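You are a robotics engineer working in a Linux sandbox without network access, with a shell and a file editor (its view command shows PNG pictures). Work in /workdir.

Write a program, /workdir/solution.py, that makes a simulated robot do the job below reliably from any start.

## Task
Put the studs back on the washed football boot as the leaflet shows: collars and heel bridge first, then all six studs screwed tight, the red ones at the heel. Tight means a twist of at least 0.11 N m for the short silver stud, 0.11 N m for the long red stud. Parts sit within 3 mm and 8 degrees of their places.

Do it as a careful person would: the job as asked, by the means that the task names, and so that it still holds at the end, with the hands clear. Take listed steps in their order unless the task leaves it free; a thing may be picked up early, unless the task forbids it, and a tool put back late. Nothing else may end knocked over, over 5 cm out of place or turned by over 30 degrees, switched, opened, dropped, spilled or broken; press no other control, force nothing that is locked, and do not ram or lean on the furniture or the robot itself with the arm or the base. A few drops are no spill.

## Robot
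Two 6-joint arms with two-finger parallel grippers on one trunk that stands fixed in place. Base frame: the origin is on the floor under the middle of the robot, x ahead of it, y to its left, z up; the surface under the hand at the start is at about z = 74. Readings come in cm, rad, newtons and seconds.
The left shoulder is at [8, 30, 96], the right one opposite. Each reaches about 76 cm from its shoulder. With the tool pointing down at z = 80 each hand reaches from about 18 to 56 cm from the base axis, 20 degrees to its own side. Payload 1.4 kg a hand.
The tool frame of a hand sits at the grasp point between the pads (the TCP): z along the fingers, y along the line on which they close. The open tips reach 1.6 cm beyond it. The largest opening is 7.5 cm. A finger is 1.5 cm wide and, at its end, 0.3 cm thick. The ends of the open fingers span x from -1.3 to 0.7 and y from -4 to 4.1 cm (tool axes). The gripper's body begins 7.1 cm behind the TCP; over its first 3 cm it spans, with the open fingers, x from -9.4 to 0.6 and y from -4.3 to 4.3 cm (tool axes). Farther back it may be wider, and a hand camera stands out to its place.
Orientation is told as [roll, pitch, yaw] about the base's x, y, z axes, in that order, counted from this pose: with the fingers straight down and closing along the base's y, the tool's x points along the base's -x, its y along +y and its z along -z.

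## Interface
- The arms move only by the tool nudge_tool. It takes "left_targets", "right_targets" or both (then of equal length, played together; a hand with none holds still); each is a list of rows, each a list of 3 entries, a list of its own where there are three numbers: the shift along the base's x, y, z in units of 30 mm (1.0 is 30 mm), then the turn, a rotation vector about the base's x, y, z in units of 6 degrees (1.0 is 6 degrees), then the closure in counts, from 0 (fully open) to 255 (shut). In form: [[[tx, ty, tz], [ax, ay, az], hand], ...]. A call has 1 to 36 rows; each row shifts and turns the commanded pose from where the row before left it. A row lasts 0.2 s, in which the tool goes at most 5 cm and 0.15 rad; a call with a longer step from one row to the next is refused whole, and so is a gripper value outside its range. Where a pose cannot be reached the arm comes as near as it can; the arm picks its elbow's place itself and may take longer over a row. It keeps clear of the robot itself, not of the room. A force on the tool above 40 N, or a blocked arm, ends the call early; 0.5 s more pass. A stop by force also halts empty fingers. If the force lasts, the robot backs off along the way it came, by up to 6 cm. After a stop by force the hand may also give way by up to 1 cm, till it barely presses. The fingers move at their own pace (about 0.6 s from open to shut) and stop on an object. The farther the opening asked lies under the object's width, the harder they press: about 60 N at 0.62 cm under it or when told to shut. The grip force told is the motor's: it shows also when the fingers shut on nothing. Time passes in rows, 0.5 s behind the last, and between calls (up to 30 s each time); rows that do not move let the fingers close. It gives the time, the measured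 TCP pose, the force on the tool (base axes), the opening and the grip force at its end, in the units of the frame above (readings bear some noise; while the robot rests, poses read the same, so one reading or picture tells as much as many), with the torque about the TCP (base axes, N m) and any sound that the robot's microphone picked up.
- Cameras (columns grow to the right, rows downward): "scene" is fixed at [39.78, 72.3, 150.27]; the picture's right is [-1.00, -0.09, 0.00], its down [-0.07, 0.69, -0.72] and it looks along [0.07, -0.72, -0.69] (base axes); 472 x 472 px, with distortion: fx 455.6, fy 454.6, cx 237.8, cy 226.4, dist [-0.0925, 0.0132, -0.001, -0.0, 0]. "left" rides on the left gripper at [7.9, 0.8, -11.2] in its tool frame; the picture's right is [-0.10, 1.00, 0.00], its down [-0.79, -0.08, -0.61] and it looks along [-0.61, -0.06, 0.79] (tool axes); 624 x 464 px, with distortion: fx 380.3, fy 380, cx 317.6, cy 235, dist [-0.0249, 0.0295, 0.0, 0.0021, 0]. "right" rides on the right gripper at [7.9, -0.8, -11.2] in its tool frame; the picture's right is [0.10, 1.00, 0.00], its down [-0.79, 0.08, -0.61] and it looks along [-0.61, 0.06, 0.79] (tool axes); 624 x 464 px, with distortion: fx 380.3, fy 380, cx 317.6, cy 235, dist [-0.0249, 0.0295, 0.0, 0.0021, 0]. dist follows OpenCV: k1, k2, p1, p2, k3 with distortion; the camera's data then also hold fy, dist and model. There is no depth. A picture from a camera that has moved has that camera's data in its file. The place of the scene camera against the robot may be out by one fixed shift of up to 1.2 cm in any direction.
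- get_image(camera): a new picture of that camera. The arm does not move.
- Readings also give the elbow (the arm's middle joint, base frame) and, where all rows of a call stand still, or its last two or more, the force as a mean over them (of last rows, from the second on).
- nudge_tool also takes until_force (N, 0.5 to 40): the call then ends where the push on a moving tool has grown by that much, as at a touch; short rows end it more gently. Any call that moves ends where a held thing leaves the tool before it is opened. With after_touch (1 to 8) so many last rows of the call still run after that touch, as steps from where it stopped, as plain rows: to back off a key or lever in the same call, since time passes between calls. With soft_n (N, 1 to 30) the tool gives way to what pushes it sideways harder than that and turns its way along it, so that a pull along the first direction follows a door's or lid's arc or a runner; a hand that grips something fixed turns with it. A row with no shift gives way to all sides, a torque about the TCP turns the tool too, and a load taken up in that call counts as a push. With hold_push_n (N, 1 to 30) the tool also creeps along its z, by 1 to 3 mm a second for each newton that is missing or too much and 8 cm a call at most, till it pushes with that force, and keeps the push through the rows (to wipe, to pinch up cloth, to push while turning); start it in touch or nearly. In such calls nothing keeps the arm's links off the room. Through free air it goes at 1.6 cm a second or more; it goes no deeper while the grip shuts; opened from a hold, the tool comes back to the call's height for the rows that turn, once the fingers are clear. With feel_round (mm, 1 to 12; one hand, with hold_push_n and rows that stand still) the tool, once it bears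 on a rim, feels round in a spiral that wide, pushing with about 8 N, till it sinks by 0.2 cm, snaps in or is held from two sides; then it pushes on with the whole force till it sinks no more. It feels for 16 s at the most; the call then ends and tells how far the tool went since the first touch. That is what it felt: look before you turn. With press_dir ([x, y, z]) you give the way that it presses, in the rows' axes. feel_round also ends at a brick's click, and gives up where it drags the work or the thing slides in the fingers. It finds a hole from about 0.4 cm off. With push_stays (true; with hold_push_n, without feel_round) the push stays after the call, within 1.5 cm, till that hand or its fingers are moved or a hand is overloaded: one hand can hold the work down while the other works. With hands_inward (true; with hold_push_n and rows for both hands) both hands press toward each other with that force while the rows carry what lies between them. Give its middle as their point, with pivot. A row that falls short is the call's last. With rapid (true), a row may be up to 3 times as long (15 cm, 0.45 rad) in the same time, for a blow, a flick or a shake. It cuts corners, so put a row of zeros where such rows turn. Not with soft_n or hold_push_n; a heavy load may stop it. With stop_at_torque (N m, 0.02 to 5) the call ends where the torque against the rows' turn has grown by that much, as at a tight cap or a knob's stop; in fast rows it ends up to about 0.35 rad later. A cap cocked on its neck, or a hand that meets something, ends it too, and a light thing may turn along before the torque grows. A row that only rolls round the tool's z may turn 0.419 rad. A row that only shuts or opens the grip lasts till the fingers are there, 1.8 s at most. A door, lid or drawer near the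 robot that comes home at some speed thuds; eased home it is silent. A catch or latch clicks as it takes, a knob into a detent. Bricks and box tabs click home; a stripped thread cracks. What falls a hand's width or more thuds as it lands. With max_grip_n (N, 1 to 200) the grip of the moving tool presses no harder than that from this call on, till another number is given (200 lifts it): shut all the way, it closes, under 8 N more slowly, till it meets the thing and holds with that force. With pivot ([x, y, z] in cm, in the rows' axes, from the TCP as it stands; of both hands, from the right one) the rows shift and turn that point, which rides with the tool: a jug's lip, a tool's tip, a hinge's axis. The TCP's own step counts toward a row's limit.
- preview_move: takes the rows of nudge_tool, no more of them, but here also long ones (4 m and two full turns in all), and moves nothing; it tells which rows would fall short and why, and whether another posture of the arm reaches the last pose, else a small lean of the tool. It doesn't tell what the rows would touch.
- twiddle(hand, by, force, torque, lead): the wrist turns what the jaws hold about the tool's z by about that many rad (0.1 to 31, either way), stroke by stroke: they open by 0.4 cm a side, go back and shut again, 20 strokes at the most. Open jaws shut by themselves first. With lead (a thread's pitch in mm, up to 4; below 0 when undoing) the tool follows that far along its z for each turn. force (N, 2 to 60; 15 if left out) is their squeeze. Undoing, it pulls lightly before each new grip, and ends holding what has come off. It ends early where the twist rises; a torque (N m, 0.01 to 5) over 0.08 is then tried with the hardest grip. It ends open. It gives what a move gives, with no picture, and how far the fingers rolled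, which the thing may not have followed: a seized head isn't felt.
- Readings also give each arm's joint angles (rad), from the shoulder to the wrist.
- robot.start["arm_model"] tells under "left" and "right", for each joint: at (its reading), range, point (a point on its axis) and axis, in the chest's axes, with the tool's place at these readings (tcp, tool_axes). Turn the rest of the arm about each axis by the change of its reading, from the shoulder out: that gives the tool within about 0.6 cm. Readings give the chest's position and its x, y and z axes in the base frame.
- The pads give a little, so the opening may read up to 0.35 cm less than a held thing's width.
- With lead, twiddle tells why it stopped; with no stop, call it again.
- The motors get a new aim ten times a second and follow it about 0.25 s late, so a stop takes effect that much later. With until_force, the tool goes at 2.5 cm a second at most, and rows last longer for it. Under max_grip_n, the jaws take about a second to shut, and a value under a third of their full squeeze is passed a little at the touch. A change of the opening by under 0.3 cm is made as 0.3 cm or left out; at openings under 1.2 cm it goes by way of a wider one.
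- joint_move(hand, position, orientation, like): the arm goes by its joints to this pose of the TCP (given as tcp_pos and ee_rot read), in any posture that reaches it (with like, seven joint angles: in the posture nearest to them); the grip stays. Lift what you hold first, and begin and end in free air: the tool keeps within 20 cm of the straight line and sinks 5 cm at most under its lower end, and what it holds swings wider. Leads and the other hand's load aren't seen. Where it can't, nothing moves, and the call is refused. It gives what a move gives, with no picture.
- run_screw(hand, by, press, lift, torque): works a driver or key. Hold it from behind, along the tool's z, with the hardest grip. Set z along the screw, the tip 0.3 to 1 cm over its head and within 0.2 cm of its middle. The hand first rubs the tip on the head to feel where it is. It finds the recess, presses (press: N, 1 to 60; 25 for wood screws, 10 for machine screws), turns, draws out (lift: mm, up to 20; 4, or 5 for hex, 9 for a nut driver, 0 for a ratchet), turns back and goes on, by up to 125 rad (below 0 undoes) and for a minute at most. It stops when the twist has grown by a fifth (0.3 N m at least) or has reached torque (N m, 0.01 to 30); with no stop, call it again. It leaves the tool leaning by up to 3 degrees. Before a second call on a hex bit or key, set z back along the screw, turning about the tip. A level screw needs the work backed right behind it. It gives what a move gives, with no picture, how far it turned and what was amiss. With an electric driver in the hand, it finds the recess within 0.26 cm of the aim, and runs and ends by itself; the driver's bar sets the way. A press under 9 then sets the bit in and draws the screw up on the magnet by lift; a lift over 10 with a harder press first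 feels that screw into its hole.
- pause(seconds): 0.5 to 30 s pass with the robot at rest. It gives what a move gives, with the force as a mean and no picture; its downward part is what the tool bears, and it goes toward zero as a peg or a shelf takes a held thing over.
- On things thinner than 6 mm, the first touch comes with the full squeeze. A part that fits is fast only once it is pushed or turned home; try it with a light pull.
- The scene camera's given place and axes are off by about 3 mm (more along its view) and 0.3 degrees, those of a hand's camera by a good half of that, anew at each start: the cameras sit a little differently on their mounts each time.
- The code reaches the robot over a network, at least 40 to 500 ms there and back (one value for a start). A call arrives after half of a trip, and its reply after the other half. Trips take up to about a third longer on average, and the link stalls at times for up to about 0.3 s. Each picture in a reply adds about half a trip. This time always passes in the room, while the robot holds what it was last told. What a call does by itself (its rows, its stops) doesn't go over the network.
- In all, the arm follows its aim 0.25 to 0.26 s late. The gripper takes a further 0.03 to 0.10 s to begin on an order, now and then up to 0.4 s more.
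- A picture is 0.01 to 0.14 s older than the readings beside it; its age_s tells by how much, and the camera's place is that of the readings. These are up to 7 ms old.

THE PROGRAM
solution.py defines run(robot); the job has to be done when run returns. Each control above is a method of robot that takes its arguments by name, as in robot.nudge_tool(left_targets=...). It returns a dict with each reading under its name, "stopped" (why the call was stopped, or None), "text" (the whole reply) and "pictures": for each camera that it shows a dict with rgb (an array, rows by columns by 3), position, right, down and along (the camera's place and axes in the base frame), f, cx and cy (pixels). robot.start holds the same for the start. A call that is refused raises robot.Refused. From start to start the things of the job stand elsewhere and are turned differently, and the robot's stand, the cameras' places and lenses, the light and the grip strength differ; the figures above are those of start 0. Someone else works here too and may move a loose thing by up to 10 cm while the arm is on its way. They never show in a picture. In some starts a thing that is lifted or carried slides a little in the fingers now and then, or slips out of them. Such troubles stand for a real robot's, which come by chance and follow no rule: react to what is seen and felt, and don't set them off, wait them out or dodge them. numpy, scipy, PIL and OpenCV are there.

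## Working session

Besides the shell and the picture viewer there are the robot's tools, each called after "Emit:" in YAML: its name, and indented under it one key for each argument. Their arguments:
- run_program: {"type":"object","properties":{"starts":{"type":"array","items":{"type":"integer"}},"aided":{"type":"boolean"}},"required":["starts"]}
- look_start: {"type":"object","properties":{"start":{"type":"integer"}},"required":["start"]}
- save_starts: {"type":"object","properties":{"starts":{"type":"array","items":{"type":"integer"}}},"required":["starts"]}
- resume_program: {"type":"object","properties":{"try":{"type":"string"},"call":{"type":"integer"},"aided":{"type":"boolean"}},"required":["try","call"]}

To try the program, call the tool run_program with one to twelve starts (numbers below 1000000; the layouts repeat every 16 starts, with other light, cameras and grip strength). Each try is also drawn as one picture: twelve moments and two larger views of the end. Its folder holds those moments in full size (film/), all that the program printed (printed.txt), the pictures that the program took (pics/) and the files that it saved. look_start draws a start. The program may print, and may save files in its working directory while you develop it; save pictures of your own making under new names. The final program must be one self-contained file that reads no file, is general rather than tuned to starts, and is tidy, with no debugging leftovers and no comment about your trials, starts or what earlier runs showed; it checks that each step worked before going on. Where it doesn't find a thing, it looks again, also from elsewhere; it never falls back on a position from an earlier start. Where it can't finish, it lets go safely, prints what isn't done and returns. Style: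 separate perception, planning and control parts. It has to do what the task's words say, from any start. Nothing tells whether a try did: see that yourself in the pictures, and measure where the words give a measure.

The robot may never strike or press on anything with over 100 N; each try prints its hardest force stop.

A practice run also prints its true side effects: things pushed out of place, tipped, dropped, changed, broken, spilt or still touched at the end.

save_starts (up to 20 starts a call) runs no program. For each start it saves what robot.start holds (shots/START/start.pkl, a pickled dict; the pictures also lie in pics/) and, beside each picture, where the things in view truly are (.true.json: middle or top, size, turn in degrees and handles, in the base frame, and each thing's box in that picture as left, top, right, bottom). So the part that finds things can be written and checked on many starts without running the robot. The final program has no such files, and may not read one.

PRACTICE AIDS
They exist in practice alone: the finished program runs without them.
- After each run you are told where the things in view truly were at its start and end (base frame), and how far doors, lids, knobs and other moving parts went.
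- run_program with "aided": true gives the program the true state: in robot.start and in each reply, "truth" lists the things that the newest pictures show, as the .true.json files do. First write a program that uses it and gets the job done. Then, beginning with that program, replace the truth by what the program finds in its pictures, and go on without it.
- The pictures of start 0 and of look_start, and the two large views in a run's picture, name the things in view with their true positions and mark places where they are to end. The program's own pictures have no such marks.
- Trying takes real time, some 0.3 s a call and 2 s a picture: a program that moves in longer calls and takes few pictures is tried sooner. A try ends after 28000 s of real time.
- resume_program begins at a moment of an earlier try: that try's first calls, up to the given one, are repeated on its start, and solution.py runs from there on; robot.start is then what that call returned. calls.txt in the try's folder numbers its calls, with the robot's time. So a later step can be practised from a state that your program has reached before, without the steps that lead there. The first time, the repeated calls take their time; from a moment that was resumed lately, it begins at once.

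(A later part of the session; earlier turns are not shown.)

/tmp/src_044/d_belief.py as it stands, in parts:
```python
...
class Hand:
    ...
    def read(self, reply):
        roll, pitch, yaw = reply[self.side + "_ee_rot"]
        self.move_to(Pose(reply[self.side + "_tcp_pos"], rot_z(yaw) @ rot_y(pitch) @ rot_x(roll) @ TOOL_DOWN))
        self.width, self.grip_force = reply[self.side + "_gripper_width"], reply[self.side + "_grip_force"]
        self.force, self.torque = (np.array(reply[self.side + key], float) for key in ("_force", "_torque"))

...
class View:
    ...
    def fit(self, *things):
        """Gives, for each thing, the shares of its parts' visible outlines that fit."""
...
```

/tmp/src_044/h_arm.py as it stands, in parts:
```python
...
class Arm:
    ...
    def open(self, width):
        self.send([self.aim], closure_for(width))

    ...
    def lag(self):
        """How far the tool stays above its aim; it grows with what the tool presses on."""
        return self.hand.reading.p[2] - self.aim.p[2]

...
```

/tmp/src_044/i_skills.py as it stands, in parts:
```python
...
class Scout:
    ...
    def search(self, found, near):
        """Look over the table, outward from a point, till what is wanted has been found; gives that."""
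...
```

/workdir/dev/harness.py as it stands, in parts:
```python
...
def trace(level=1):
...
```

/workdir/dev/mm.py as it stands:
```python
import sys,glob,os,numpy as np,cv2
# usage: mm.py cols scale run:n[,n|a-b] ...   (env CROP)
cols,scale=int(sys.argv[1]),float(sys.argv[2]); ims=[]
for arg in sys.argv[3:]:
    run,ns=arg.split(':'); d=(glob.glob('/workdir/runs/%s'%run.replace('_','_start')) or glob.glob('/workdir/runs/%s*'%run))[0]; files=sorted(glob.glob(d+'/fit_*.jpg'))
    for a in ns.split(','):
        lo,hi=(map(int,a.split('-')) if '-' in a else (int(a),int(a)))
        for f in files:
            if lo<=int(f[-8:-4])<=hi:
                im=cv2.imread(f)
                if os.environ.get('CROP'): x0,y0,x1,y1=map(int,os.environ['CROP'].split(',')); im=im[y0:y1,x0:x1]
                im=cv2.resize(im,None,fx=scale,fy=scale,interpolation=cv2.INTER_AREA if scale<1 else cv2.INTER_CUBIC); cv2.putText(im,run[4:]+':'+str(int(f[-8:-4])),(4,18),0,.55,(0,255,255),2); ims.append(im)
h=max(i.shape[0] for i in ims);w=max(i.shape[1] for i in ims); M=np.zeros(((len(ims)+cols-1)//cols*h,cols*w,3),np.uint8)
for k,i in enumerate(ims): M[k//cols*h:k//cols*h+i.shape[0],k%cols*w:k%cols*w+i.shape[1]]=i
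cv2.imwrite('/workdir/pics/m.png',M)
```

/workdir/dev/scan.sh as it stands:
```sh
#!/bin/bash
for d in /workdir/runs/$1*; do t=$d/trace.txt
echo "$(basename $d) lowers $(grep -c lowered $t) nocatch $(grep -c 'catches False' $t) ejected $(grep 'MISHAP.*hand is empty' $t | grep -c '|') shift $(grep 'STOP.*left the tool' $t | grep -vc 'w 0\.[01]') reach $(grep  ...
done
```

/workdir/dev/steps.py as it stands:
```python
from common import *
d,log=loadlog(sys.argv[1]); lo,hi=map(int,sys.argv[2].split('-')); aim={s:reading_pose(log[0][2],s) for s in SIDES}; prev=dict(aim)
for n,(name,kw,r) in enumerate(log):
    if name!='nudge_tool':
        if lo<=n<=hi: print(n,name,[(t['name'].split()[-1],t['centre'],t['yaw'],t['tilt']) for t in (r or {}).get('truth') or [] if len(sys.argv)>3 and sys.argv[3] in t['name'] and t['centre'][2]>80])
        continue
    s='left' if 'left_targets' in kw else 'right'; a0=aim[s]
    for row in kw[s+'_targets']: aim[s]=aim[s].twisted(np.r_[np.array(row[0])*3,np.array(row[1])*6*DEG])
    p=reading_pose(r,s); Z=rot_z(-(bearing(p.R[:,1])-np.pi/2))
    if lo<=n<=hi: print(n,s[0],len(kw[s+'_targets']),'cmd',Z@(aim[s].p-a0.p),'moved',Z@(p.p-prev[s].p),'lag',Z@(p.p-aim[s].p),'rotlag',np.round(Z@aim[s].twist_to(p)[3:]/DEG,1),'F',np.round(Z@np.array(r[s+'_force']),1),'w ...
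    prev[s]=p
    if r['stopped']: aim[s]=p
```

Emit:
run_program:
  starts: [231,232,233,234,235,236,237,239,241,245,246,254]
  aided: true

```text
start 231: the program ran to its end; ended at 1852 s after 1104 calls; force stops 0; side effects: none; picture: runs/044_start231/film.png
truly, at the start (base frame, cm): yellow stud collar middle [35.1, 13.7, 74.5], turned 6.0 degrees; yellow stud collar middle [43.5, 17.8, 74.5], turned -135.0 degrees; yellow stud collar middle [51.5, 9.0, 74.5], turned -157.0 degrees; yellow stud collar middle [37.5, 19.4, 74.5], turned -68.0 degrees; white heel bridge middle [62.3, 16.4, 74.5], turned -170.0 degrees; short silver stud middle [43.4, -38.6, 76.0], turned -59.0 degrees; short silver stud middle [45.7, -42.6, 76.0], turned -42.0 degrees; short silver stud middle [47.2, -36.4, 76.0], turned -25.0 degrees; short silver stud middle [49.6, -40.3, 76.0], turned -8.0 degrees; long red stud middle [51.1, -34.1, 76.3], turned 9.0 degrees; long red stud middle [53.5, -38.0, 76.3], turned 26.0 degrees; stud block middle [48.4, -38.3, 75.0], turned -59.0 degrees
truly, at the end (base frame, cm): yellow stud collar middle [52.4, -17.0, 89.8], turned -45.0 degrees; yellow stud collar middle [48.0, -17.0, 89.8], turned -166.0 degrees; yellow stud collar middle [46.6, -11.0, 89.8], turned -163.0 degrees; yellow stud collar middle [52.8, -11.0, 89.8], turned -113.0 degrees; white heel bridge middle [49.9, 1.8, 89.8], turned -90.0 degrees; short silver stud middle [48.0, -17.0, 90.3], turned -68.0 degrees; short silver stud middle [52.4, -17.0, 90.3], turned -6.0 degrees; short silver stud middle [52.8, -11.0, 90.3], turned -41.0 degrees; short silver stud middle [46.7, -11.0, 90.3], turned -1.0 degrees; long red stud middle [52.0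, 1.8, 90.6], turned -30.0 degrees; long red stud middle [48.0, 1.8, 90.6], turned 1.0 degrees; stud block middle [47.6, -38.2, 75.0], turned -59.0 degrees
END calls 1104 time 1852.0 cpu 48

start 232: the program ran to its end; ended at 2309 s after 1073 calls; force stops 0; side effects: none; picture: runs/044_start232/film.png
truly, at the start (base frame, cm): yellow stud collar middle [59.0, 24.9, 74.5], turned -152.0 degrees; yellow stud collar middle [46.2, 43.6, 74.5], turned -119.0 degrees; yellow stud collar middle [42.0, 13.8, 74.5], turned -110.0 degrees; yellow stud collar middle [50.2, 27.0, 74.5], turned 44.0 degrees; white heel bridge middle [73.9, 21.4, 74.5], turned -144.0 degrees; short silver stud middle [45.2, -27.4, 76.0], turned -76.0 degrees; short silver stud middle [46.3, -31.9, 76.0], turned -59.0 degrees; short silver stud middle [49.5, -26.3, 76.0], turned -42.0 degrees; short silver stud middle [50.7, -30.8, 76.0], turned -25.0 degrees; long red stud middle [53.9, -25.2, 76.3], turned -8.0 degrees; long red stud middle [55.0, -29.7, 76.3], turned 9.0 degrees; stud block middle [50.1, -28.5, 75.0], turned -76.0 degrees; leaflet middle [78.1, -9.7, 87.3], turned -95.0 degrees
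truly, at the end (base frame, cm): yellow stud collar middle [48.0, -7.1, 89.8], turned 155.0 degrees; yellow stud collar middle [46.6, -1.0, 89.8], turned 79.0 degrees; yellow stud collar middle [52.4, -7.0, 89.8], turned -160.0 degrees; yellow stud collar middle [52.9, -1.0, 89.8], turned -14.0 degrees; white heel bridge middle [50.0, 11.8, 89.8], turned -90.0 degrees; short silver stud middle [52.4, -7.0, 90.3], turned -116.0 degrees; short silver stud middle [48.0, -7.0, 90.3], turned -88.0 degrees; short silver stud middle [52.8, -1.0, 90.3], turned -106.0 degrees; short silver stud middle [46.6, -1.0, 90.3], turned -73.0 degrees; long red stud middle [52.0, 11.8, 90.6], turned 13.0 degrees; long red stud middle [48.0, 11.8, 90.6], turned 23.0 degrees; stud block middle [49.3, -28.4, 75.0], turned -76.0 degrees
END calls 1073 time 2308.4 cpu 56

start 233: the program ran to its end; ended at 2033 s after 1095 calls; force stops 0; side effects: none; picture: runs/044_start233/film.png
truly, at the start (base frame, cm): yellow stud collar middle [55.9, 29.4, 74.5], turned 89.0 degrees; yellow stud collar middle [50.0, 43.9, 74.5], turned 97.0 degrees; yellow stud collar middle [62.4, 25.1, 74.5], turned 43.0 degrees; yellow stud collar middle [52.0, 31.0, 74.5], turned -163.0 degrees; white heel bridge middle [67.0, 39.3, 74.5], turned 174.0 degrees; short silver stud middle [40.2, -14.7, 76.0], turned -79.0 degrees; short silver stud middle [41.1, -19.2, 76.0], turned -62.0 degrees; short silver stud middle [44.6, -13.8, 76.0], turned -45.0 degrees; short silver stud middle [45.5, -18.4, 76.0], turned -28.0 degrees; long red stud middle [49.0, -13.0, 76.3], turned -11.0 degrees; long red stud middle [49.9, -17.5, 76.3], turned 6.0 degrees; stud block middle [45.0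, -16.1, 75.0], turned -79.0 degrees
truly, at the end (base frame, cm): yellow stud collar middle [53.0, -2.0, 89.8], turned 36.0 degrees; yellow stud collar middle [57.8, 4.0, 89.8], turned 34.0 degrees; yellow stud collar middle [51.6, 4.0, 89.8], turned 5.0 degrees; yellow stud collar middle [57.4, -2.0, 89.8], turned -147.0 degrees; white heel bridge middle [54.9, 16.8, 89.8], turned 89.0 degrees; short silver stud middle [53.0, -2.0, 90.3], turned -102.0 degrees; short silver stud middle [51.6, 4.0, 90.3], turned -121.0 degrees; short silver stud middle [57.9, 4.0, 90.3], turned -58.0 degrees; short silver stud middle [57.4, -2.0, 90.3], turned -56.0 degrees; long red stud middle [57.0, 16.8, 90.6], turned 5.0 degrees; long red stud middle [53.0, 16.8, 90.6], turned 5.0 degrees; black drip cup middle [-1.7, -73.3, 75.0], turned 175.0 degrees
Trouble: the collar is not where it was.
END calls 1095 time 2032.9 cpu 56

start 234: the program ran to its end; ended at 1976 s after 1111 calls; force stops 0; side effects: none; picture: runs/044_start234/film.png
truly, at the start (base frame, cm): yellow stud collar middle [44.3, 9.0, 74.5], turned 70.0 degrees; yellow stud collar middle [54.3, 18.0, 74.5], turned 164.0 degrees; yellow stud collar middle [62.2, 15.8, 74.5], turned -111.0 degrees; yellow stud collar middle [57.8, 25.8, 74.5], turned -54.0 degrees; white heel bridge middle [64.9, 26.1, 74.5], turned 172.0 degrees; short silver stud middle [48.2, -18.5, 76.0], turned -113.0 degrees; short silver stud middle [46.4, -22.7, 76.0], turned -96.0 degrees; short silver stud middle [52.3, -20.3, 76.0], turned -79.0 degrees; short silver stud middle [50.5, -24.5, 76.0], turned -62.0 degrees; long red stud middle [56.4, -22.0, 76.3], turned -45.0 degrees; long red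 stud middle [54.6, -26.2, 76.3], turned -28.0 degrees; stud block middle [51.4, -22.4, 75.0], turned -113.0 degrees
truly, at the end (base frame, cm): yellow stud collar middle [57.5, -12.0, 89.8], turned 25.0 degrees; yellow stud collar middle [57.8, -6.0, 89.8], turned 130.0 degrees; yellow stud collar middle [51.6, -6.0, 89.8], turned -174.0 degrees; yellow stud collar middle [53.0, -12.0, 89.8], turned -119.0 degrees; white heel bridge middle [55.0, 6.7, 89.8], turned 90.0 degrees; short silver stud middle [53.0, -12.0, 90.3], turned -131.0 degrees; short silver stud middle [57.9, -6.0, 90.3], turned -125.0 degrees; short silver stud middle [51.7, -6.0, 90.3], turned -149.0 degrees; short silver stud middle [57.4, -12.0, 90.3], turned -63.0 degrees; long red stud middle [53.0, 6.8, 90.6], turned -99.0 degrees; long red stud middle [57.0, 6.8, 90.6], turned -27.0 degrees
END calls 1111 time 1976.0 cpu 60

start 235: the program ran to its end; ended at 1951 s after 1069 calls; force stops 0; side effects: none; picture: runs/044_start235/film.png
truly, at the start (base frame, cm): yellow stud collar middle [34.4, 21.8, 74.5], turned -31.0 degrees; yellow stud collar middle [53.1, 35.2, 74.5], turned -27.0 degrees; yellow stud collar middle [42.1, 18.1, 74.5], turned -71.0 degrees; white heel bridge middle [68.3, 28.4, 74.5], turned -101.0 degrees; short silver stud middle [43.7, -22.5, 76.0], turned -89.0 degrees; short silver stud middle [43.8, -27.1, 76.0], turned -72.0 degrees; short silver stud middle [48.2, -22.4, 76.0], turned -55.0 degrees; short silver stud middle [48.3, -27.0, 76.0], turned -38.0 degrees; long red stud middle [52.7, -22.3, 76.3], turned -21.0 degrees; long red stud middle [52.8, -26.9, 76.3], turned -4.0 degrees; stud block middle [48.3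, -24.7, 75.0], turned -89.0 degrees; leaflet middle [75.0, -5.9, 87.3], turned -96.0 degrees
truly, at the end (base frame, cm): yellow stud collar middle [52.4, -12.0, 89.8], turned -100.0 degrees; yellow stud collar middle [48.0, -12.0, 89.8], turned -84.0 degrees; yellow stud collar middle [52.9, -6.0, 89.8], turned -100.0 degrees; yellow stud collar middle [46.6, -6.0, 89.8], turned 6.0 degrees; white heel bridge middle [50.0, 6.7, 89.8], turned -90.0 degrees; short silver stud middle [52.4, -12.0, 90.3], turned -111.0 degrees; short silver stud middle [48.0, -12.0, 90.3], turned -67.0 degrees; short silver stud middle [46.7, -6.0, 90.3], turned -55.0 degrees; short silver stud middle [52.8, -6.0, 90.3], turned -55.0 degrees; long red stud middle [48.0, 6.8, 90.6], turned -88.0 degrees; long red stud middle [52.0, 6.8, 90.6], turned 13.0 degrees; stud block middle [47.4, -25.0, 75.0], turned -89.0 degrees
END calls 1069 time 1950.8 cpu 48

start 236: the program ran to its end; ended at 2179 s after 1033 calls; force stops 0; side effects: none; picture: runs/044_start236/film.png
truly, at the start (base frame, cm): yellow stud collar middle [36.8, 15.6, 74.5], turned -67.0 degrees; yellow stud collar middle [53.1, 26.3, 74.5], turned 59.0 degrees; yellow stud collar middle [39.7, 5.4, 74.5], turned 8.0 degrees; yellow stud collar middle [57.5, 24.2, 74.5], turned -6.0 degrees; white heel bridge middle [56.0, 16.7, 74.5], turned -1.0 degrees; short silver stud middle [43.2, -34.8, 76.0], turned -69.0 degrees; short silver stud middle [44.8, -39.1, 76.0], turned -52.0 degrees; short silver stud middle [47.4, -33.2, 76.0], turned -35.0 degrees; short silver stud middle [49.0, -37.4, 76.0], turned -18.0 degrees; long red stud middle [51.6, -31.5, 76.3], turned -1.0 degrees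; long red stud middle [53.2, -35.8, 76.3], turned 16.0 degrees; stud block middle [48.2, -35.3, 75.0], turned -69.0 degrees
truly, at the end (base frame, cm): yellow stud collar middle [52.4, -17.0, 89.8], turned -121.0 degrees; yellow stud collar middle [46.6, -11.0, 89.8], turned -18.0 degrees; yellow stud collar middle [52.8, -11.0, 89.8], turned -46.0 degrees; yellow stud collar middle [48.0, -17.0, 89.8], turned -60.0 degrees; white heel bridge middle [50.0, 1.8, 89.8], turned 90.0 degrees; short silver stud middle [52.4, -17.0, 90.3], turned -67.0 degrees; short silver stud middle [48.0, -17.0, 90.3], turned -102.0 degrees; short silver stud middle [46.7, -11.0, 90.3], turned -14.0 degrees; short silver stud middle [52.8, -11.0, 90.3], turned -9.0 degrees; long red stud middle [52.0, 1.8, 90.6], turned 13.0 degrees; long red stud middle [48.0, 1.8, 90.6], turned 34.0 degrees; stud block middle [47.4, -35.2, 75.0], turned -69.0 degrees
END calls 1033 time 2178.3 cpu 43

start 237: the program ran to its end; ended at 2209 s after 1205 calls; force stops 0; side effects: none; picture: runs/044_start237/film.png
truly, at the start (base frame, cm): yellow stud collar middle [45.4, 22.4, 74.5], turned -78.0 degrees; yellow stud collar middle [51.4, 23.0, 74.5], turned -81.0 degrees; yellow stud collar middle [59.1, 17.1, 74.5], turned 92.0 degrees; yellow stud collar middle [43.6, 28.3, 74.5], turned -114.0 degrees; white heel bridge middle [59.0, 33.9, 74.5], turned 153.0 degrees; short silver stud middle [41.2, -24.9, 76.0], turned -66.0 degrees; short silver stud middle [43.1, -29.1, 76.0], turned -49.0 degrees; short silver stud middle [45.3, -23.1, 76.0], turned -32.0 degrees; short silver stud middle [47.2, -27.3, 76.0], turned -15.0 degrees; long red stud middle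 [49.4, -21.2, 76.3], turned 2.0 degrees; long red stud middle [51.3, -25.4, 76.3], turned 19.0 degrees; stud block middle [46.2, -25.2, 75.0], turned -66.0 degrees; leaflet middle [79.8, -12.8, 87.3], turned -107.0 degrees
truly, at the end (base frame, cm): yellow stud collar middle [57.4, -12.0, 89.8], turned -158.0 degrees; yellow stud collar middle [57.8, -6.0, 89.8], turned -108.0 degrees; yellow stud collar middle [51.7, -6.0, 89.8], turned 39.0 degrees; yellow stud collar middle [53.0, -12.0, 89.8], turned -169.0 degrees; white heel bridge middle [55.0, 6.7, 89.8], turned 90.0 degrees; short silver stud middle [57.8, -6.0, 90.3], turned -65.0 degrees; short silver stud middle [57.4, -12.0, 90.3], turned -68.0 degrees; short silver stud middle [53.0, -12.0, 90.3], turned -71.0 degrees; short silver stud middle [51.7, -6.0, 90.3], turned -45.0 degrees; long red stud middle [57.0, 6.8, 90.6], turned -38.0 degrees; long red stud middle [53.0, 6.8, 90.6], turned 11.0 degrees; stud block middle [45.5, -25.4, 75.0], turned -65.0 degrees
Trouble: the thread of the silver stud does not catch.
END calls 1205 time 2209.3 cpu 53

start 239: the program ran to its end; ended at 2300 s after 1151 calls; force stops 0; side effects: none; picture: runs/044_start239/film.png
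truly, at the start (base frame, cm): yellow stud collar middle [33.5, 26.0, 74.5], turned 90.0 degrees; yellow stud collar middle [42.1, 32.7, 74.5], turned -157.0 degrees; yellow stud collar middle [54.2, 26.4, 74.5], turned 79.0 degrees; yellow stud collar middle [48.2, 29.9, 74.5], turned -100.0 degrees; white heel bridge middle [57.3, 38.0, 74.5], turned 168.0 degrees; short silver stud middle [49.4, -20.0, 76.0], turned -85.0 degrees; short silver stud middle [49.8, -24.6, 76.0], turned -68.0 degrees; short silver stud middle [53.9, -19.6, 76.0], turned -51.0 degrees; short silver stud middle [54.3, -24.2, 76.0], turned -34.0 degrees; long red stud middle [58.4, -19.2, 76.3], turned -17.0 degrees; long red stud middle [58.8, -23.8, 76.3], turned 0.0 degrees; stud block middle [54.1, -21.9, 75.0], turned -85.0 degrees; leaflet middle [71.6, 11.6, 87.3], turned -91.0 degrees
truly, at the end (base frame, cm): yellow stud collar middle [52.4, -2.0, 89.8], turned 38.0 degrees; yellow stud collar middle [52.8, 4.0, 89.8], turned 149.0 degrees; yellow stud collar middle [46.7, 4.0, 89.8], turned 58.0 degrees; yellow stud collar middle [48.1, -2.0, 89.8], turned 160.0 degrees; white heel bridge middle [50.0, 16.8, 89.8], turned 89.0 degrees; short silver stud middle [52.4, -2.0, 90.3], turned -114.0 degrees; short silver stud middle [52.8, 4.0, 90.3], turned -49.0 degrees; short silver stud middle [48.0, -2.0, 90.3], turned -59.0 degrees; short silver stud middle [46.6, 4.0, 90.3], turned -75.0 degrees; long red stud middle [52.0, 16.8, 90.6], turned -89.0 degrees; long red stud middle [48.0, 16.8, 90.6], turned 21.0 degrees; black drip cup middle [-6.7, -73.3, 75.0], turned 175.0 degrees
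END calls 1151 time 2299.7 cpu 45

start 241: the program ran to its end; ended at 2145 s after 1158 calls; force stops 0; side effects: none; picture: runs/044_start241/film.png
truly, at the start (base frame, cm): yellow stud collar middle [34.6, 35.1, 74.5], turned 16.0 degrees; yellow stud collar middle [38.7, 49.1, 74.5], turned -49.0 degrees; yellow stud collar middle [53.6, 34.7, 74.5], turned -128.0 degrees; yellow stud collar middle [54.5, 27.7, 74.5], turned -51.0 degrees; white heel bridge middle [77.0, 37.6, 74.5], turned -70.0 degrees; short silver stud middle [50.0, -5.5, 74.7], turned 152.0 degrees; short silver stud middle [40.9, -18.1, 76.0], turned -62.0 degrees; short silver stud middle [44.4, -12.7, 76.0], turned -45.0 degrees; short silver stud middle [45.3, -17.2, 76.0], turned -28.0 degrees; long red stud middle [48.8, -11.9, 76.3], turned -11.0 degrees; long red stud middle [49.7, -16.4, 76.3], turned 6.0 degrees; stud block middle [44.8, -15.0, 75.0], turned -79.0 degrees
truly, at the end (base frame, cm): yellow stud collar middle [52.8, 9.1, 89.8], turned -64.0 degrees; yellow stud collar middle [52.4, 3.0, 89.8], turned -126.0 degrees; yellow stud collar middle [48.1, 3.0, 89.8], turned -86.0 degrees; yellow stud collar middle [46.6, 9.0, 89.8], turned -4.0 degrees; white heel bridge middle [50.0, 21.7, 89.8], turned -90.0 degrees; short silver stud middle [46.7, 9.0, 90.3], turned 21.0 degrees; short silver stud middle [52.8, 9.0, 90.3], turned -45.0 degrees; short silver stud middle [52.4, 3.0, 90.3], turned -69.0 degrees; short silver stud middle [48.0, 3.0, 90.3], turned -45.0 degrees; long red stud middle [52.0, 21.8, 90.6], turned 20.0 degrees; long red stud middle [48.0, 21.8, 90.6], turned 19.0 degrees
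Trouble: the collar is not where it was.
END calls 1158 time 2144.6 cpu 78

start 245: the program ran to its end; ended at 2068 s after 1136 calls; force stops 0; side effects: none; picture: runs/044_start245/film.png
truly, at the start (base frame, cm): yellow stud collar middle [28.2, 4.3, 74.5], turned 68.0 degrees; yellow stud collar middle [33.8, 23.0, 74.5], turned -116.0 degrees; yellow stud collar middle [61.6, 7.5, 74.5], turned 49.0 degrees; yellow stud collar middle [44.3, 23.0, 74.5], turned -73.0 degrees; white heel bridge middle [61.6, 15.1, 74.5], turned 30.0 degrees; short silver stud middle [38.9, -21.3, 76.0], turned -92.0 degrees; short silver stud middle [51.6, -31.6, 74.7], turned 78.0 degrees; short silver stud middle [43.4, -21.5, 76.0], turned -58.0 degrees; short silver stud middle [43.2, -26.1, 76.0], turned -41.0 degrees; long red stud middle [47.9, -21.7, 76.3], turned -24.0 degrees; long red stud middle [47.7, -26.3, 76.3], turned -7.0 degrees; stud block middle [43.3, -23.8, 75.0], turned -92.0 degrees
truly, at the end (base frame, cm): yellow stud collar middle [52.8, -6.0, 89.8], turned 10.0 degrees; yellow stud collar middle [52.4, -12.0, 89.8], turned -146.0 degrees; yellow stud collar middle [46.6, -6.0, 89.8], turned 66.0 degrees; yellow stud collar middle [48.0, -12.0, 89.8], turned -127.0 degrees; white heel bridge middle [49.9, 6.8, 89.8], turned 90.0 degrees; short silver stud middle [52.8, -6.0, 90.3], turned -119.0 degrees; short silver stud middle [46.6, -6.0, 90.3], turned 62.0 degrees; short silver stud middle [48.0, -12.0, 90.3], turned -68.0 degrees; short silver stud middle [52.4, -12.0, 90.3], turned -66.0 degrees; long red stud middle [48.0, 6.8, 90.6], turned -101.0 degrees; long red stud middle [52.0, 6.8, 90.6], turned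 7.0 degrees; stud block middle [42.8, -23.7, 75.0], turned -92.0 degrees
Trouble: the collar is not where it was.
END calls 1136 time 2068.2 cpu 55

start 246: the program ran to its end; ended at 1960 s after 1188 calls; force stops 0; side effects: stud tip5 on the floor; picture: runs/044_start246/film.png
truly, at the start (base frame, cm): yellow stud collar middle [19.6, 41.0, 74.5], turned 69.0 degrees; yellow stud collar middle [42.5, 50.3, 74.5], turned -122.0 degrees; white heel bridge middle [29.9, 46.2, 74.5], turned -156.0 degrees; short silver stud middle [55.7, 16.3, 76.0], turned -69.0 degrees; short silver stud middle [57.3, 12.0, 76.0], turned -52.0 degrees; short silver stud middle [59.9, 17.9, 76.0], turned -35.0 degrees; short silver stud middle [61.5, 13.6, 76.0], turned -18.0 degrees; long red stud middle [64.1, 19.5, 76.3], turned -1.0 degrees; long red stud middle [65.7, 15.2, 76.3], turned 16.0 degrees; stud block middle [60.7, 15.7, 75.0], turned -69.0 degrees; leaflet middle [56.7, 59.0, 87.3], turned -42.0 degrees; black drip cup middle [61.2, -63.6, 75.0], turned -140.0 degrees
truly, at the end (base frame, cm): yellow stud collar middle [52.6, 28.6, 89.8], turned -20.0 degrees; yellow stud collar middle [48.6, 33.1, 89.8], turned -30.0 degrees; yellow stud collar middle [44.4, 28.8, 89.8], turned -125.0 degrees; yellow stud collar middle [49.5, 25.4, 89.8], turned -133.0 degrees; white heel bridge middle [37.6, 40.2, 89.8], turned -46.0 degrees; short silver stud middle [49.5, 25.5, 90.3], turned -87.0 degrees; short silver stud middle [52.6, 28.6, 90.3], turned -68.0 degrees; short silver stud middle [44.3, 28.7, 90.3], turned -32.0 degrees; short silver stud middle [48.7, 33.1, 90.3], turned -20.0 degrees; long red stud middle [39.0,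 41.6, 90.6], turned -11.0 degrees; leaflet middle [56.7, 59.0, 87.3], turned -42.0 degrees
Trouble: the red stud does not stand in its socket.
Trouble: no red stud is to be seen within reach.
Trouble: no red stud is to be seen within reach.
Trouble: no red stud is to be seen within reach.
Trouble: no red stud is to be seen within reach.
Trouble: no red stud is to be seen within reach.
Not done: 1 x red stud
END calls 1188 time 1959.3 cpu 89

start 254: the program ran to its end; ended at 2235 s after 1196 calls; force stops 1, the hardest at 40 N; side effects: none; picture: runs/044_start254/film.png
truly, at the start (base frame, cm): yellow stud collar middle [41.6, 39.6, 74.5], turned 118.0 degrees; yellow stud collar middle [61.6, 27.4, 74.5], turned -64.0 degrees; yellow stud collar middle [43.0, 49.6, 74.5], turned -170.0 degrees; white heel bridge middle [67.7, 37.2, 74.5], turned -142.0 degrees; short silver stud middle [42.8, -2.7, 76.0], turned -128.0 degrees; short silver stud middle [48.3, -20.0, 74.7], turned -84.0 degrees; short silver stud middle [46.3, -5.4, 76.0], turned -94.0 degrees; short silver stud middle [43.5, -9.1, 76.0], turned -77.0 degrees; long red stud middle [49.8, -8.2, 76.3], turned -60.0 degrees; long red stud middle [47.0, -11.8, 76.3], turned -43.0 degrees; stud block middle [44.9, -7.2, 75.0], turned -128.0 degrees; leaflet middle [80.5, 10.3, 87.3], turned -93.0 degrees
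truly, at the end (base frame, cm): yellow stud collar middle [52.8, 9.0, 89.8], turned 62.0 degrees; yellow stud collar middle [52.5, 3.0, 89.8], turned -178.0 degrees; yellow stud collar middle [46.6, 9.0, 89.8], turned -99.0 degrees; yellow stud collar middle [48.0, 3.1, 89.8], turned 156.0 degrees; white heel bridge middle [50.0, 21.7, 89.8], turned -90.0 degrees; short silver stud middle [48.0, 3.0, 90.3], turned -169.0 degrees; short silver stud middle [46.7, 9.0, 90.3], turned 26.0 degrees; short silver stud middle [52.8, 9.0, 90.3], turned -106.0 degrees; short silver stud middle [52.4, 3.0, 90.3], turned -124.0 degrees; long red stud middle [48.0, 21.8, 90.6], turned -104.0 degrees; long red stud middle [52.0, 21.8, 90.6], turned -38.0 degrees; black drip cup middle [-6.7, -68.3, 75.0], turned 175.0 degrees
Trouble: no silver stud is to be seen within reach.
END calls 1196 time 2234.8 cpu 66
```

```bash
cd /workdir/dev; ./scan.sh 044; grep -n "" ../runs/044_start246/trace.txt | awk -F: '$1>0' | grep -n -B32 -A14 "does not stand" | cut -d: -f2- | cut -c1-230
```

```text
044_start231 lowers 15 nocatch 0 ejected 4 shift 0 reach 0 force 0 badgrip 0 refitF 0 
044_start232 lowers 14 nocatch 0 ejected 0 shift 0 reach 0 force 0 badgrip 0 refitF 0 
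044_start233 lowers 14 nocatch 0 ejected 1 shift 0 reach 0 force 0 badgrip 0 refitF 1 91 the collar is not where it was  ;
044_start234 lowers 14 nocatch 0 ejected 7 shift 0 reach 0 force 0 badgrip 0 refitF 0 
044_start235 lowers 13 nocatch 0 ejected 1 shift 0 reach 0 force 0 badgrip 0 refitF 0 
044_start236 lowers 15 nocatch 0 ejected 0 shift 0 reach 0 force 0 badgrip 0 refitF 0 
044_start237 lowers 20 nocatch 4 ejected 5 shift 0 reach 0 force 0 badgrip 0 refitF 0 290 the thread of the silver stud does not ca;
044_start239 lowers 14 nocatch 0 ejected 5 shift 0 reach 0 force 0 badgrip 0 refitF 0 
044_start241 lowers 15 nocatch 0 ejected 2 shift 0 reach 0 force 0 badgrip 0 refitF 2 62 the collar is not where it was  ;
044_start245 lowers 13 nocatch 0 ejected 6 shift 0 reach 0 force 0 badgrip 1 refitF 1 94 the collar is not where it was  ;
044_start246 lowers 15 nocatch 0 ejected 0 shift 0 reach 0 force 0 badgrip 5 refitF 0 970 the left hand is empty  ;1000 the red stud does not stand in its socke;1035 no red stud is to be seen within reach  ;1072 no red stud is to be seen within reach  ;1109 no red stud is to be seen within reach  ;1146 no red stud is to be seen within reach  ;1183 no red stud is to be seen within reach  ;
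044_start254 lowers 16 nocatch 0 ejected 1 shift 0 reach 0 force 1 badgrip 0 refitF 1 757 no silver stud is to be seen within reach;
947  fit wo0.67 | re1.00
947  refit True red stud [66.32 15.73 75.99] h20
953  shut l p [65.79 15.76 77.96] lag [0.56 0.05 1.05] F [-3.9  1.2  1.2] w 1.3
954 took 1.25 [0.18 0.   0.03]
954  route l 3 [36.37 39.   96.48] y15 t40
958  fit re0.87 | co1.00 | br0.82 br0.74 | co1.00 | co0.90 | co1.00
958  agree 0.19
958  fit re0.74
960  fit re0.87 | co1.00 | br0.94 br0.70 | co1.00 | co0.94 | co1.00
960  agree 0.56
967 lowered [0.54 0.11 0.26] l p [36.93 39.33 93.26] lag [0.54 0.3  0.94] F [1.3 0.3 2.8] w 0.99
968  fit re0.75 | co1.00 | br0.91 br0.77 | co1.00 | co1.00 | co1.00
968  agree 0.32
968  fit re0.83
969  STOP stopped in row 4 (left hand): the held thing left the tool; the comman l p [36.91 39.07 92.62] lag [0. 0. 0.] F [ 0.4  0.4 -0.5] w 0.0
970 MISHAP the left hand is empty  
971 started ([35.7, 38.8, 91.7], 37.0, 8)
971 sweep left 0.94 [ 33.    76.49 -43.51]
971  route l 2 [36.53 39.44 95.79] y-44 t33
974  fit re0.77 | br0.83 br0.87 | co1.00 | co0.95 | co1.00
976  fit re0.74 | br0.85 br0.63
978  fit br0.89 br0.64
980  shut l p [36.7  38.65 92.15] lag [-0.03  0.05 -0.01] F [-0.2  0.2 -0.2] w 0.0
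982  fit br0.69 br1.00
983  shut l p [36.73 38.65 92.15] lag [-0.02 -0.03  0.  ] F [-2.9  0.4 -0.8] w 0.0
985  fit br0.77 br1.00
988  shut l p [36.78 38.57 92.67] lag [-0.01 -0.05 -0.02] F [-0.8 -0.2  0.5] w 0.0
990  fit br0.89 br0.69
993  shut l p [36.75 38.7  92.12] lag [0.03 0.02 0.18] F [0.7 0.4 0.6] w 0.0
995  fit br0.64 br1.00
998  shut l p [36.89 38.61 92.56] lag [-0.01  0.05 -0.06] F [-1.6  0.7  0.1] w 0.0
1000  fit re0.91 | br0.89 br0.71
418:1000 MISHAP the red stud does not stand in its socket  
1001  route l 1 [ 17.47  46.38 100.  ] y55 t4
1003  fit re1.00 | co1.00 | br0.56 br0.70 | co1.00 | co1.00 | co1.00
1003  fit 
1003  fit wo1.00
1003 study [38.25 40.51 89.42] leaf 0.98 [59.56 16.54 74.  ] []
1003 CHECKPOINT Step(kind='red stud', socket=array([-2.,  0.,  0.])) t=1666
1004  fit re1.00 | co1.00 | br0.56 br0.65 | co1.00 | co1.00 | co1.00
1004  fit wo1.00
1004 study [38.25 40.51 89.42] leaf 0.98 [59.55 16.52 74.  ] []
1004  route l 1 [33.   26.88 90.97] y-5 t10
1006  fit br0.82 | co1.00
1006  fit wo1.00
1006 study [38.25 40.52 89.4 ] leaf 0.98 [59.6  16.52 74.  ] []
1006  route l 2 [44.24 40.86 96.3 ] y17 t10
```

```bash
cd /workdir/dev; python steps.py 044_246 947-985 red | cut -c1-240; python mm.py 3 0.8 044_246:947-978
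```

```text
947 get_image [('stud', [39.0, 41.6, 90.6], -11.0, 0)]
948 l 3 cmd [-0.08 -0.01 -0.82] moved [ 0.1   0.08 -0.67] lag [ 0.1  -0.09  0.67] rotlag [-0.6 -1.4 -0.3] F [ 5.8 -1.4 -0.1] w 3.09 
949 l 2 cmd [-0.17 -0.39 -0.14] moved [-0.   -0.23 -0.01] lag [0.27 0.07 0.8 ] rotlag [-0.7 -1.9 -0.4] F [ 1.8 -0.3  1.7] w 3.09 
950 l 1 cmd [-0.12 -0.13 -0.09] moved [-0.02 -0.07 -0.03] lag [0.37 0.12 0.86] rotlag [-0.5 -1.9 -0.3] F [-1.9  0.9  0.2] w 3.09 
951 l 1 cmd [-0.1  -0.05 -0.06] moved [ 0.01 -0.02  0.  ] lag [0.48 0.16 0.92] rotlag [-0.3 -2.2 -0.2] F [3.  0.5 1. ] w 3.09 
952 l 1 cmd [-0.11 -0.04 -0.06] moved [-0.05 -0.02 -0.02] lag [0.54 0.17 0.97] rotlag [-0.2 -2.3 -0.3] F [-2.1 -0.4  1.2] w 3.09 
953 l 1 cmd [0. 0. 0.] moved [ 0.   -0.03  0.08] lag [0.55 0.15 1.05] rotlag [-0.5 -2.3 -0.3] F [-4.   0.5  1.2] w 1.3 
954 l 5 cmd [-0.  -0.   2.5] moved [-0.75  0.01  1.01] lag [-0.2   0.15 -0.44] rotlag [-0.3 -0.2 -0.3] F [-0.5 -1.1 -0.9] w 1.25 
955 l 4 cmd [-0.55 -4.84  1.56] moved [-0.53 -4.86  1.61] lag [-0.19  0.13 -0.39] rotlag [-0.4 -0.3 -0.4] F [ 5.6 -0.  -0.9] w 1.25 
956 l 24 cmd [-19.37  33.58  31.48] moved [-19.27  33.48  32.07] lag [-0.02  0.1   0.2 ] rotlag [-0.5 -1.  -0.4] F [ 1.2 -0.2  0.7] w 1.25 
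957 l 5 cmd [ -0.   0. -16.] moved [ -0.07  -0.01 -16.14] lag [-0.08  0.08  0.06] rotlag [-0.5 -0.5 -0.4] F [3.2 0.2 1.7] w 1.25 
958 get_image [('stud', [39.0, 41.6, 90.6], -11.0, 0), ('stud', [35.3, 38.6, 94.8], 25.0, 6)]
959 l 4 cmd [ 0.18  0.04 -1.95] moved [ 0.09  0.01 -1.79] lag [-0.17  0.05  0.22] rotlag [-0.3 -0.9 -0.4] F [ 0.1 -1.3  1. ] w 1.25 
960 get_image [('stud', [39.0, 41.6, 90.6], -11.0, 0), ('stud', [35.4, 38.7, 93.0], 25.0, 5)]
961 l 2 cmd [ 0.03  0.03 -0.58] moved [ 0.06 -0.01 -0.55] lag [-0.14  0.02  0.25] rotlag [-0.2 -1.  -0.4] F [2.8 0.8 1. ] w 1.25 
962 l 1 cmd [-0.02  0.02 -0.25] moved [-0.07  0.08 -0.38] lag [-0.19  0.08  0.12] rotlag [-0.3 -0.5 -0.3] F [-3.7 -1.5 -2.9] w 1.25 
963 l 1 cmd [-0.    0.   -0.25] moved [ 0.09 -0.01 -0.07] lag [-0.1   0.07  0.3 ] rotlag [-0.2 -0.6 -0.3] F [-0.6  0.2  0.9] w 1.25 
964 l 1 cmd [ 0.   -0.   -0.25] moved [ 0.01  0.02 -0.3 ] lag [-0.09  0.09  0.25] rotlag [-0.2 -0.5 -0.3] F [-0.6 -0.5  0. ] w 1.25 
965 l 1 cmd [ 0.    0.   -0.25] moved [ 0.08 -0.   -0.02] lag [-0.01  0.09  0.48] rotlag [-0.2 -0.8 -0.3] F [-0.9  1.1  1.6] w 1.25 
966 l 1 cmd [-0.08  0.   -0.25] moved [ 0.2   0.06 -0.05] lag [0.27 0.15 0.68] rotlag [-0.2 -1.6 -0.2] F [0.7 0.7 3.7] w 1.25 
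967 l 1 cmd [-0.08 -0.   -0.25] moved [0.25 0.01 0.01] lag [0.6  0.15 0.94] rotlag [-0.  -2.5 -0.3] F [ 1.3 -0.   2.8] w 0.99 
968 get_image [('stud', [39.0, 41.6, 90.6], -11.0, 0), ('stud', [35.7, 38.8, 91.7], 37.0, 8)]
969 l 14 cmd [-0. -0. -0.] moved [-0.13 -0.17 -0.62] lag [ 0.47 -0.02  0.32] rotlag [-0.6 -1.2 -0.6] F [ 0.5  0.3 -0.5] w 0.0 stopped in row 4 (left hand): the held thing left the tool; the commanded pose is now the measured one
970 l 1 cmd [0. 0. 0.] moved [0. 0. 0.] lag [0. 0. 0.] rotlag [0. 0. 0.] F [ 0.1  0.4 -0.4] w 0.0 
971 l 1 cmd [ 0. -0.  3.] moved [-0.02  0.01  2.75] lag [-0.02  0.01 -0.25] rotlag [0.  0.1 0.1] F [ 0.3  0.2 -2.6] w 0.99 
972 l 2 cmd [-0.02  0.01  3.75] moved [-0.1  -0.04  3.69] lag [-0.1  -0.04 -0.31] rotlag [ 0.   0.2 -0.1] F [-3.2 -0.2 -3.3] w 0.99 
973 l 10 cmd [-0.42 -0.17 -3.13] moved [-0.42 -0.15 -2.86] lag [-0.02 -0.09 -0.04] rotlag [0.  0.3 0. ] F [ 0.1 -1.9 -0.6] w 2.91 
974 get_image [('stud', [39.0, 41.6, 90.6], -11.0, 0)]
975 l 16 cmd [-0.23 -0.27 -0.32] moved [-0.18 -0.23 -0.32] lag [-0.02  0.1  -0.04] rotlag [ 0.1  0.2 -0.2] F [ 0.   6.8 -1.7] w 2.91 
976 get_image [('stud', [39.0, 41.6, 90.6], -11.0, 0)]
977 l 4 cmd [-0.19 -0.18 -2.79] moved [-0.2  -0.26 -2.56] lag [-0.02  0.02  0.19] rotlag [-0.   0.1 -0.1] F [0.2 0.3 1.7] w 2.91 
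978 get_image [('stud', [39.0, 41.6, 90.6], -11.0, 0)]
979 l 3 cmd [-0.03  0.1  -0.81] moved [ 0.09  0.13 -0.89] lag [0.1  0.06 0.11] rotlag [-0.1 -0.1  0.1] F [ 0.6 -4.4  2.1] w 2.91 
980 l 1 cmd [0. 0. 0.] moved [-0.06 -0.01 -0.12] lag [ 0.04  0.04 -0.01] rotlag [ 0.1 -0.   0. ] F [ 0.2  0.2 -0.2] w 0.0 
981 l 1 cmd [0. 0. 0.] moved [-0.01 -0.01  0.  ] lag [ 0.03  0.03 -0.01] rotlag [ 0.1 -0.   0. ] F [-0.1  0.3 -1. ] w 2.91 
982 get_image [('stud', [39.0, 41.6, 90.6], -11.0, 0)]
983 l 1 cmd [0. 0. 0.] moved [-0.07 -0.02  0.01] lag [-0.04  0.02  0.  ] rotlag [ 0.1 -0.   0. ] F [-0.3  2.9 -0.8] w 0.0 
984 l 1 cmd [0. 0. 0.] moved [0.04 0.02 0.  ] lag [0.   0.03 0.  ] rotlag [ 0.1 -0.   0.1] F [-1.  -0.5  0.1] w 2.91 
985 get_image [('stud', [39.0, 41.6, 90.6], -11.0, 0)]
```

View /workdir/pics/m.png

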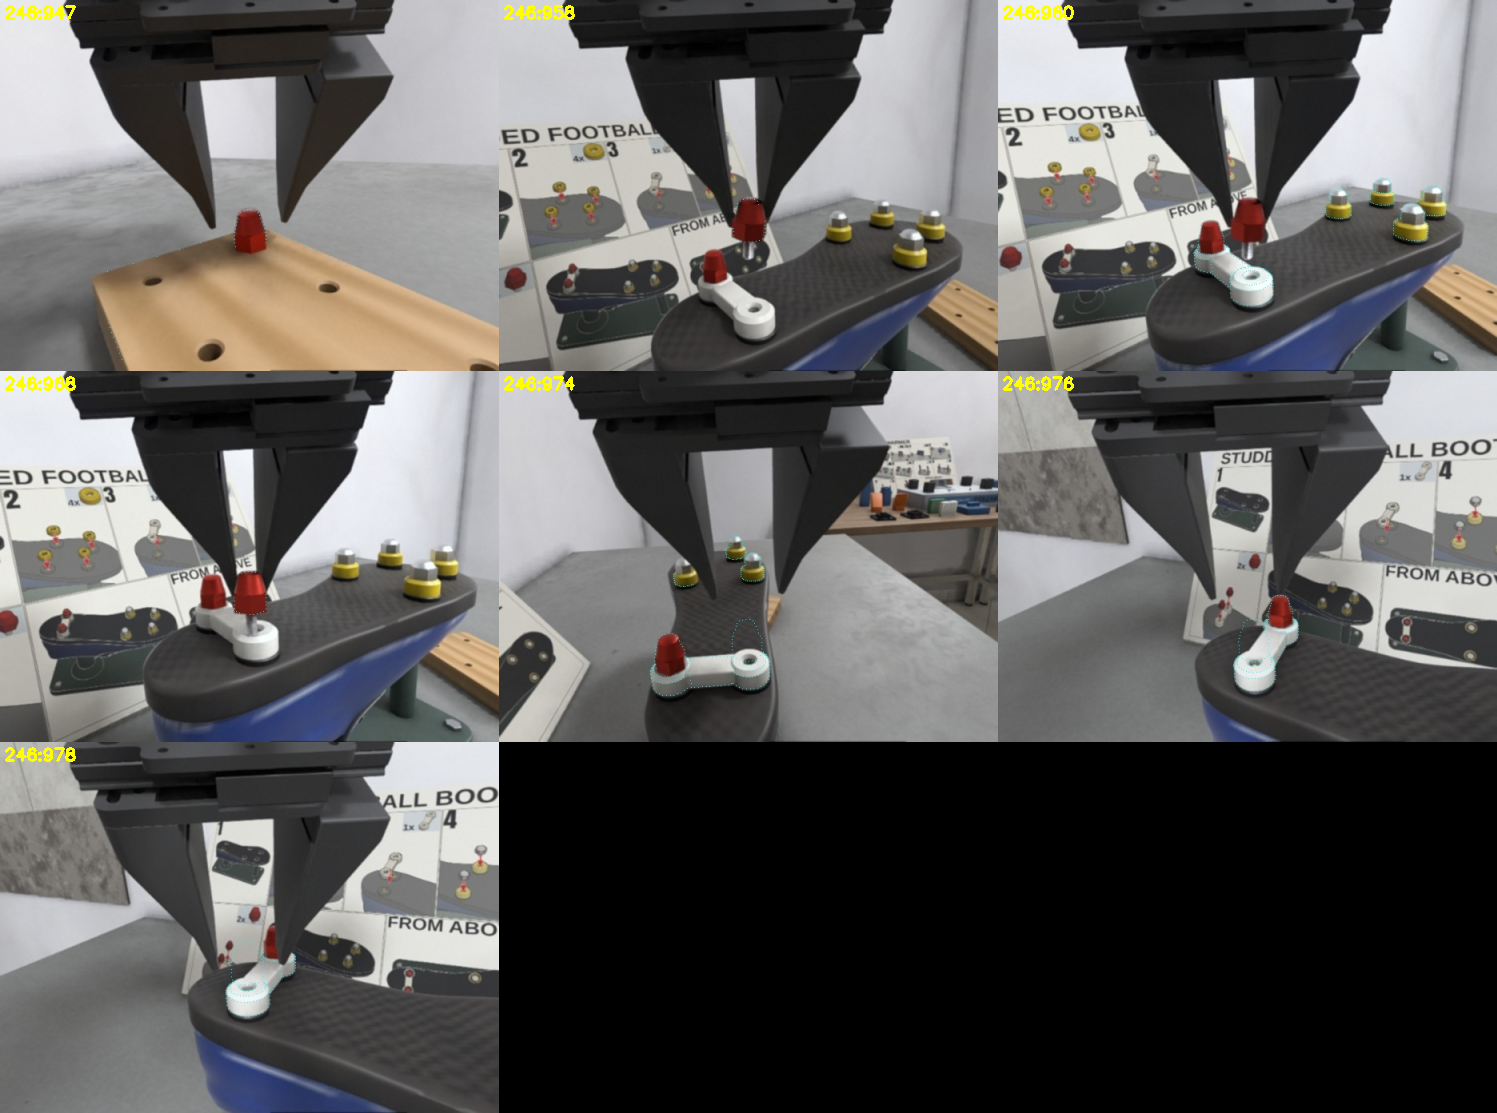

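```bash
cd /workdir/dev; cat > /tmp/tk.py <<'EOF'
import glob,re,numpy as np,collections
rows=collections.defaultdict(list)
for f in sorted(glob.glob('/workdir/runs/04[134]_start*/trace.txt')):
    L=open(f).read().split('\n'); kind=None
    for i,l in enumerate(L):
        m=re.search(r'refit True (\w+ ?\w*) \[([^\]]*)\]',l)
        if m: kind=m[1]+(' T' if float(m[2].split()[2])<75.5 and 'stud' in m[1] else ''); at=m[2]; fit=L[i-1]
        if ' took ' in l:
            s=re.search(r'shut (\w) p \[([^\]]*)\] lag \[([^\]]*)\]',L[i-1]); lag=np.array(s[3].split(),float)
            off=np.array(re.search(r'\[([^\]]*)\]',l)[1].split(),float)
            nxt=[x for x in L[i:i+8] if 'agree' in x][:2]
            rows[kind].append((lag[2],off[0],off[2],f.split('/')[3],l.split()[0],s[1],at,' '.join(x.split()[-1] for x in nxt),fit[-45:]))
for k,v in rows.items():
    a=np.array([x[:3] for x in v]); print(k,len(v),'lag pct',np.percentile(a[:,0],[5,25,50,75,95]).round(2),'offx',np.percentile(a[:,1],[5,50,95]).round(2))
    for x in sorted(v,reverse=True)[:7]: print('   ',*x)
EOF
python /tmp/tk.py
```

```text
collar 148 lag pct [-0.01  0.13  0.18  0.28  0.45] offx [-0.11  0.02  0.2 ]
    0.6 0.33 -0.24 044_start234 35 r 45.01  9.05 74.   0.32 0.61 28  fit co1.00
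    0.54 0.14 0.01 041_start215 116 r 34.66 13.53 74.   0.69 0.59 112  fit co1.00
    0.52 0.18 -0.05 041_start218 32 r 44.89  9.2  74.   0.62 0.66 27  fit co1.00
    0.48 0.06 0.02 044_start231 63 r 36.93 19.39 74.   0.32 0.85 60  fit co1.00
    0.47 0.04 -0.03 043_start219 32 r 34.48 21.63 74.   0.63 0.44 29  fit co1.00
    0.46 0.14 -0.1 044_start235 36 r 34.65 21.67 74.   0.66 0.62 32  fit co1.00
    0.45 0.1 -0.06 044_start234 140 l 62.64 15.76 74.   0.11 0.11 136  fit co1.00
bridge 59 lag pct [-0.07  0.08  0.18  0.26  0.38] offx [-0.14 -0.03  0.13]
    0.42 -0.04 -0.15 043_start216 189 l 73.8  21.24 74.   0.49 0.78 186  fit br0.69 br0.64
    0.4 0.05 0.13 043_start216 215 l 35.68  3.04 74.   0.43 0.76 212  fit br0.91 br0.81
    0.39 -0.04 -0.11 044_start234 172 l 65.23 26.09 74.   0.60 0.55 168  fit br0.78 br0.76
    0.38 0.05 0.08 043_start220 180 l 55.44 17.03 74.   0.56 0.71 177  fit br0.90 br0.70
    0.38 0.01 0.06 041_start209 192 l 34.52 -0.37 74.   0.50 0.83 189  fit br0.85 br0.87
    0.37 -0.04 -0.12 041_start209 165 l 75.45 37.56 74.   0.70 0.73 162  fit br0.64 br0.61
    0.33 0.14 0.03 043_start224 233 l 41.45 -3.24 74.   0.43 0.76 230  fit br0.89 br0.70
silver stud 135 lag pct [-0.05  0.06  0.16  0.26  0.41] offx [-0.13 -0.02  0.11]
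    0.58 0.08 -0.11 041_start214 369 l 62.18 13.73 76.   0.32 0.72 366  fit wo1.00 | re0.78
    0.58 0.02 0.01 041_start209 372 l  39.47 -18.54  76.   0.63 0.58 369  fit wo0.96 | re0.82 | re0.87
    0.47 -0.04 -0.06 041_start214 235 l 57.98 12.15 76.   0.52 0.57 231  fit wo1.00 | re1.00 | re0.80
    0.46 -0.06 0.02 041_start215 558 r  41.81 -39.54  76.   0.79 0.71 555  fit wo0.95 | re1.00
    0.45 0.04 -0.02 041_start209 226 l  43.01 -13.27  76.   0.43 0.72 222  fit wo1.00 | re0.87 | re1.00
    0.42 0.12 -0.04 044_start241 400 l  39.94 -18.35  76.   0.23 0.78 396  fit wo0.96 | re0.83 | re0.83
    0.42 0.03 -0.11 041_start217 649 l  39.81 -14.51  76.   0.79 0.79 645  fit wo0.90 | re0.87
red stud 70 lag pct [-0.04  0.1   0.2   0.31  0.71] offx [-0.16 -0.02  0.12]
    1.05 0.18 0.03 044_start246 954 l 66.32 15.73 75.99 0.19 0.56 947  fit wo0.67 | re1.00
    0.83 0.14 -0.02 044_start233 963 l  49.24 -16.95  75.95 0.46 0.88 956  fit wo0.78 | re0.65
    0.79 0.03 0.11 041_start212 977 l  45.11 -20.24  75.97 0.26 0.87 970  fit wo1.00 | re0.79
    0.77 -0.22 0.2 041_start209 968 l  48.08 -16.56  75.94 0.67 0.57 962  fit wo1.00 | re0.65
    0.64 0.1 -0.1 044_start246 813 l 64.73 19.97 75.96 0.79 0.88 810  fit wo0.65 | re0.75 | re0.92
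    0.54 0.03 -0.04 041_start218 968 r  56.8  -21.95  75.95 0.00 0.95 964  fit wo1.00 | re0.67
    0.53 -0.01 -0.06 041_start209 828 l  47.33 -12.06  75.96 0.92 0.85 824  fit wo0.98 | re0.87
silver stud T 15 lag pct [-0.17  0.06  0.17  0.27  0.33] offx [-0.09  0.03  0.15]
    0.44 0.11 0.37 043_start229 631 r  50.42 -31.98  74.67 0.34 0.86 t True silver stud [ 50.48 -31.96  74.67] h-8
    0.29 0.12 0.06 043_start225 692 r 48.5  -5.9  74.67 0.56 0.56 efit True silver stud [48.52 -5.9  74.67] h65
    0.29 0.08 0.11 041_start209 691 l 33.41 24.82 74.67 0.97 0.97 efit True silver stud [33.36 24.84 74.67] h59
    0.28 0.21 -0.09 041_start222 693 r  48.04 -19.66  74.67 0.59 0.30 True silver stud [ 48.05 -19.66  74.67] h-177
    0.26 0.03 -0.02 044_start237 751 r  35.34 -12.91  74.67 0.95 0.93 t True silver stud [ 35.34 -12.9   74.67] h37
    0.21 -0.09 -0.05 043_start238 701 l 34.5   2.22 74.67 0.32 1.00 fit True silver stud [34.53  2.25 74.67] h-92
    0.2 0.03 0.03 041_start209 657 r 48.49 -5.93 74.67 0.44 0.75 efit True silver stud [48.47 -5.94 74.67] h64
```

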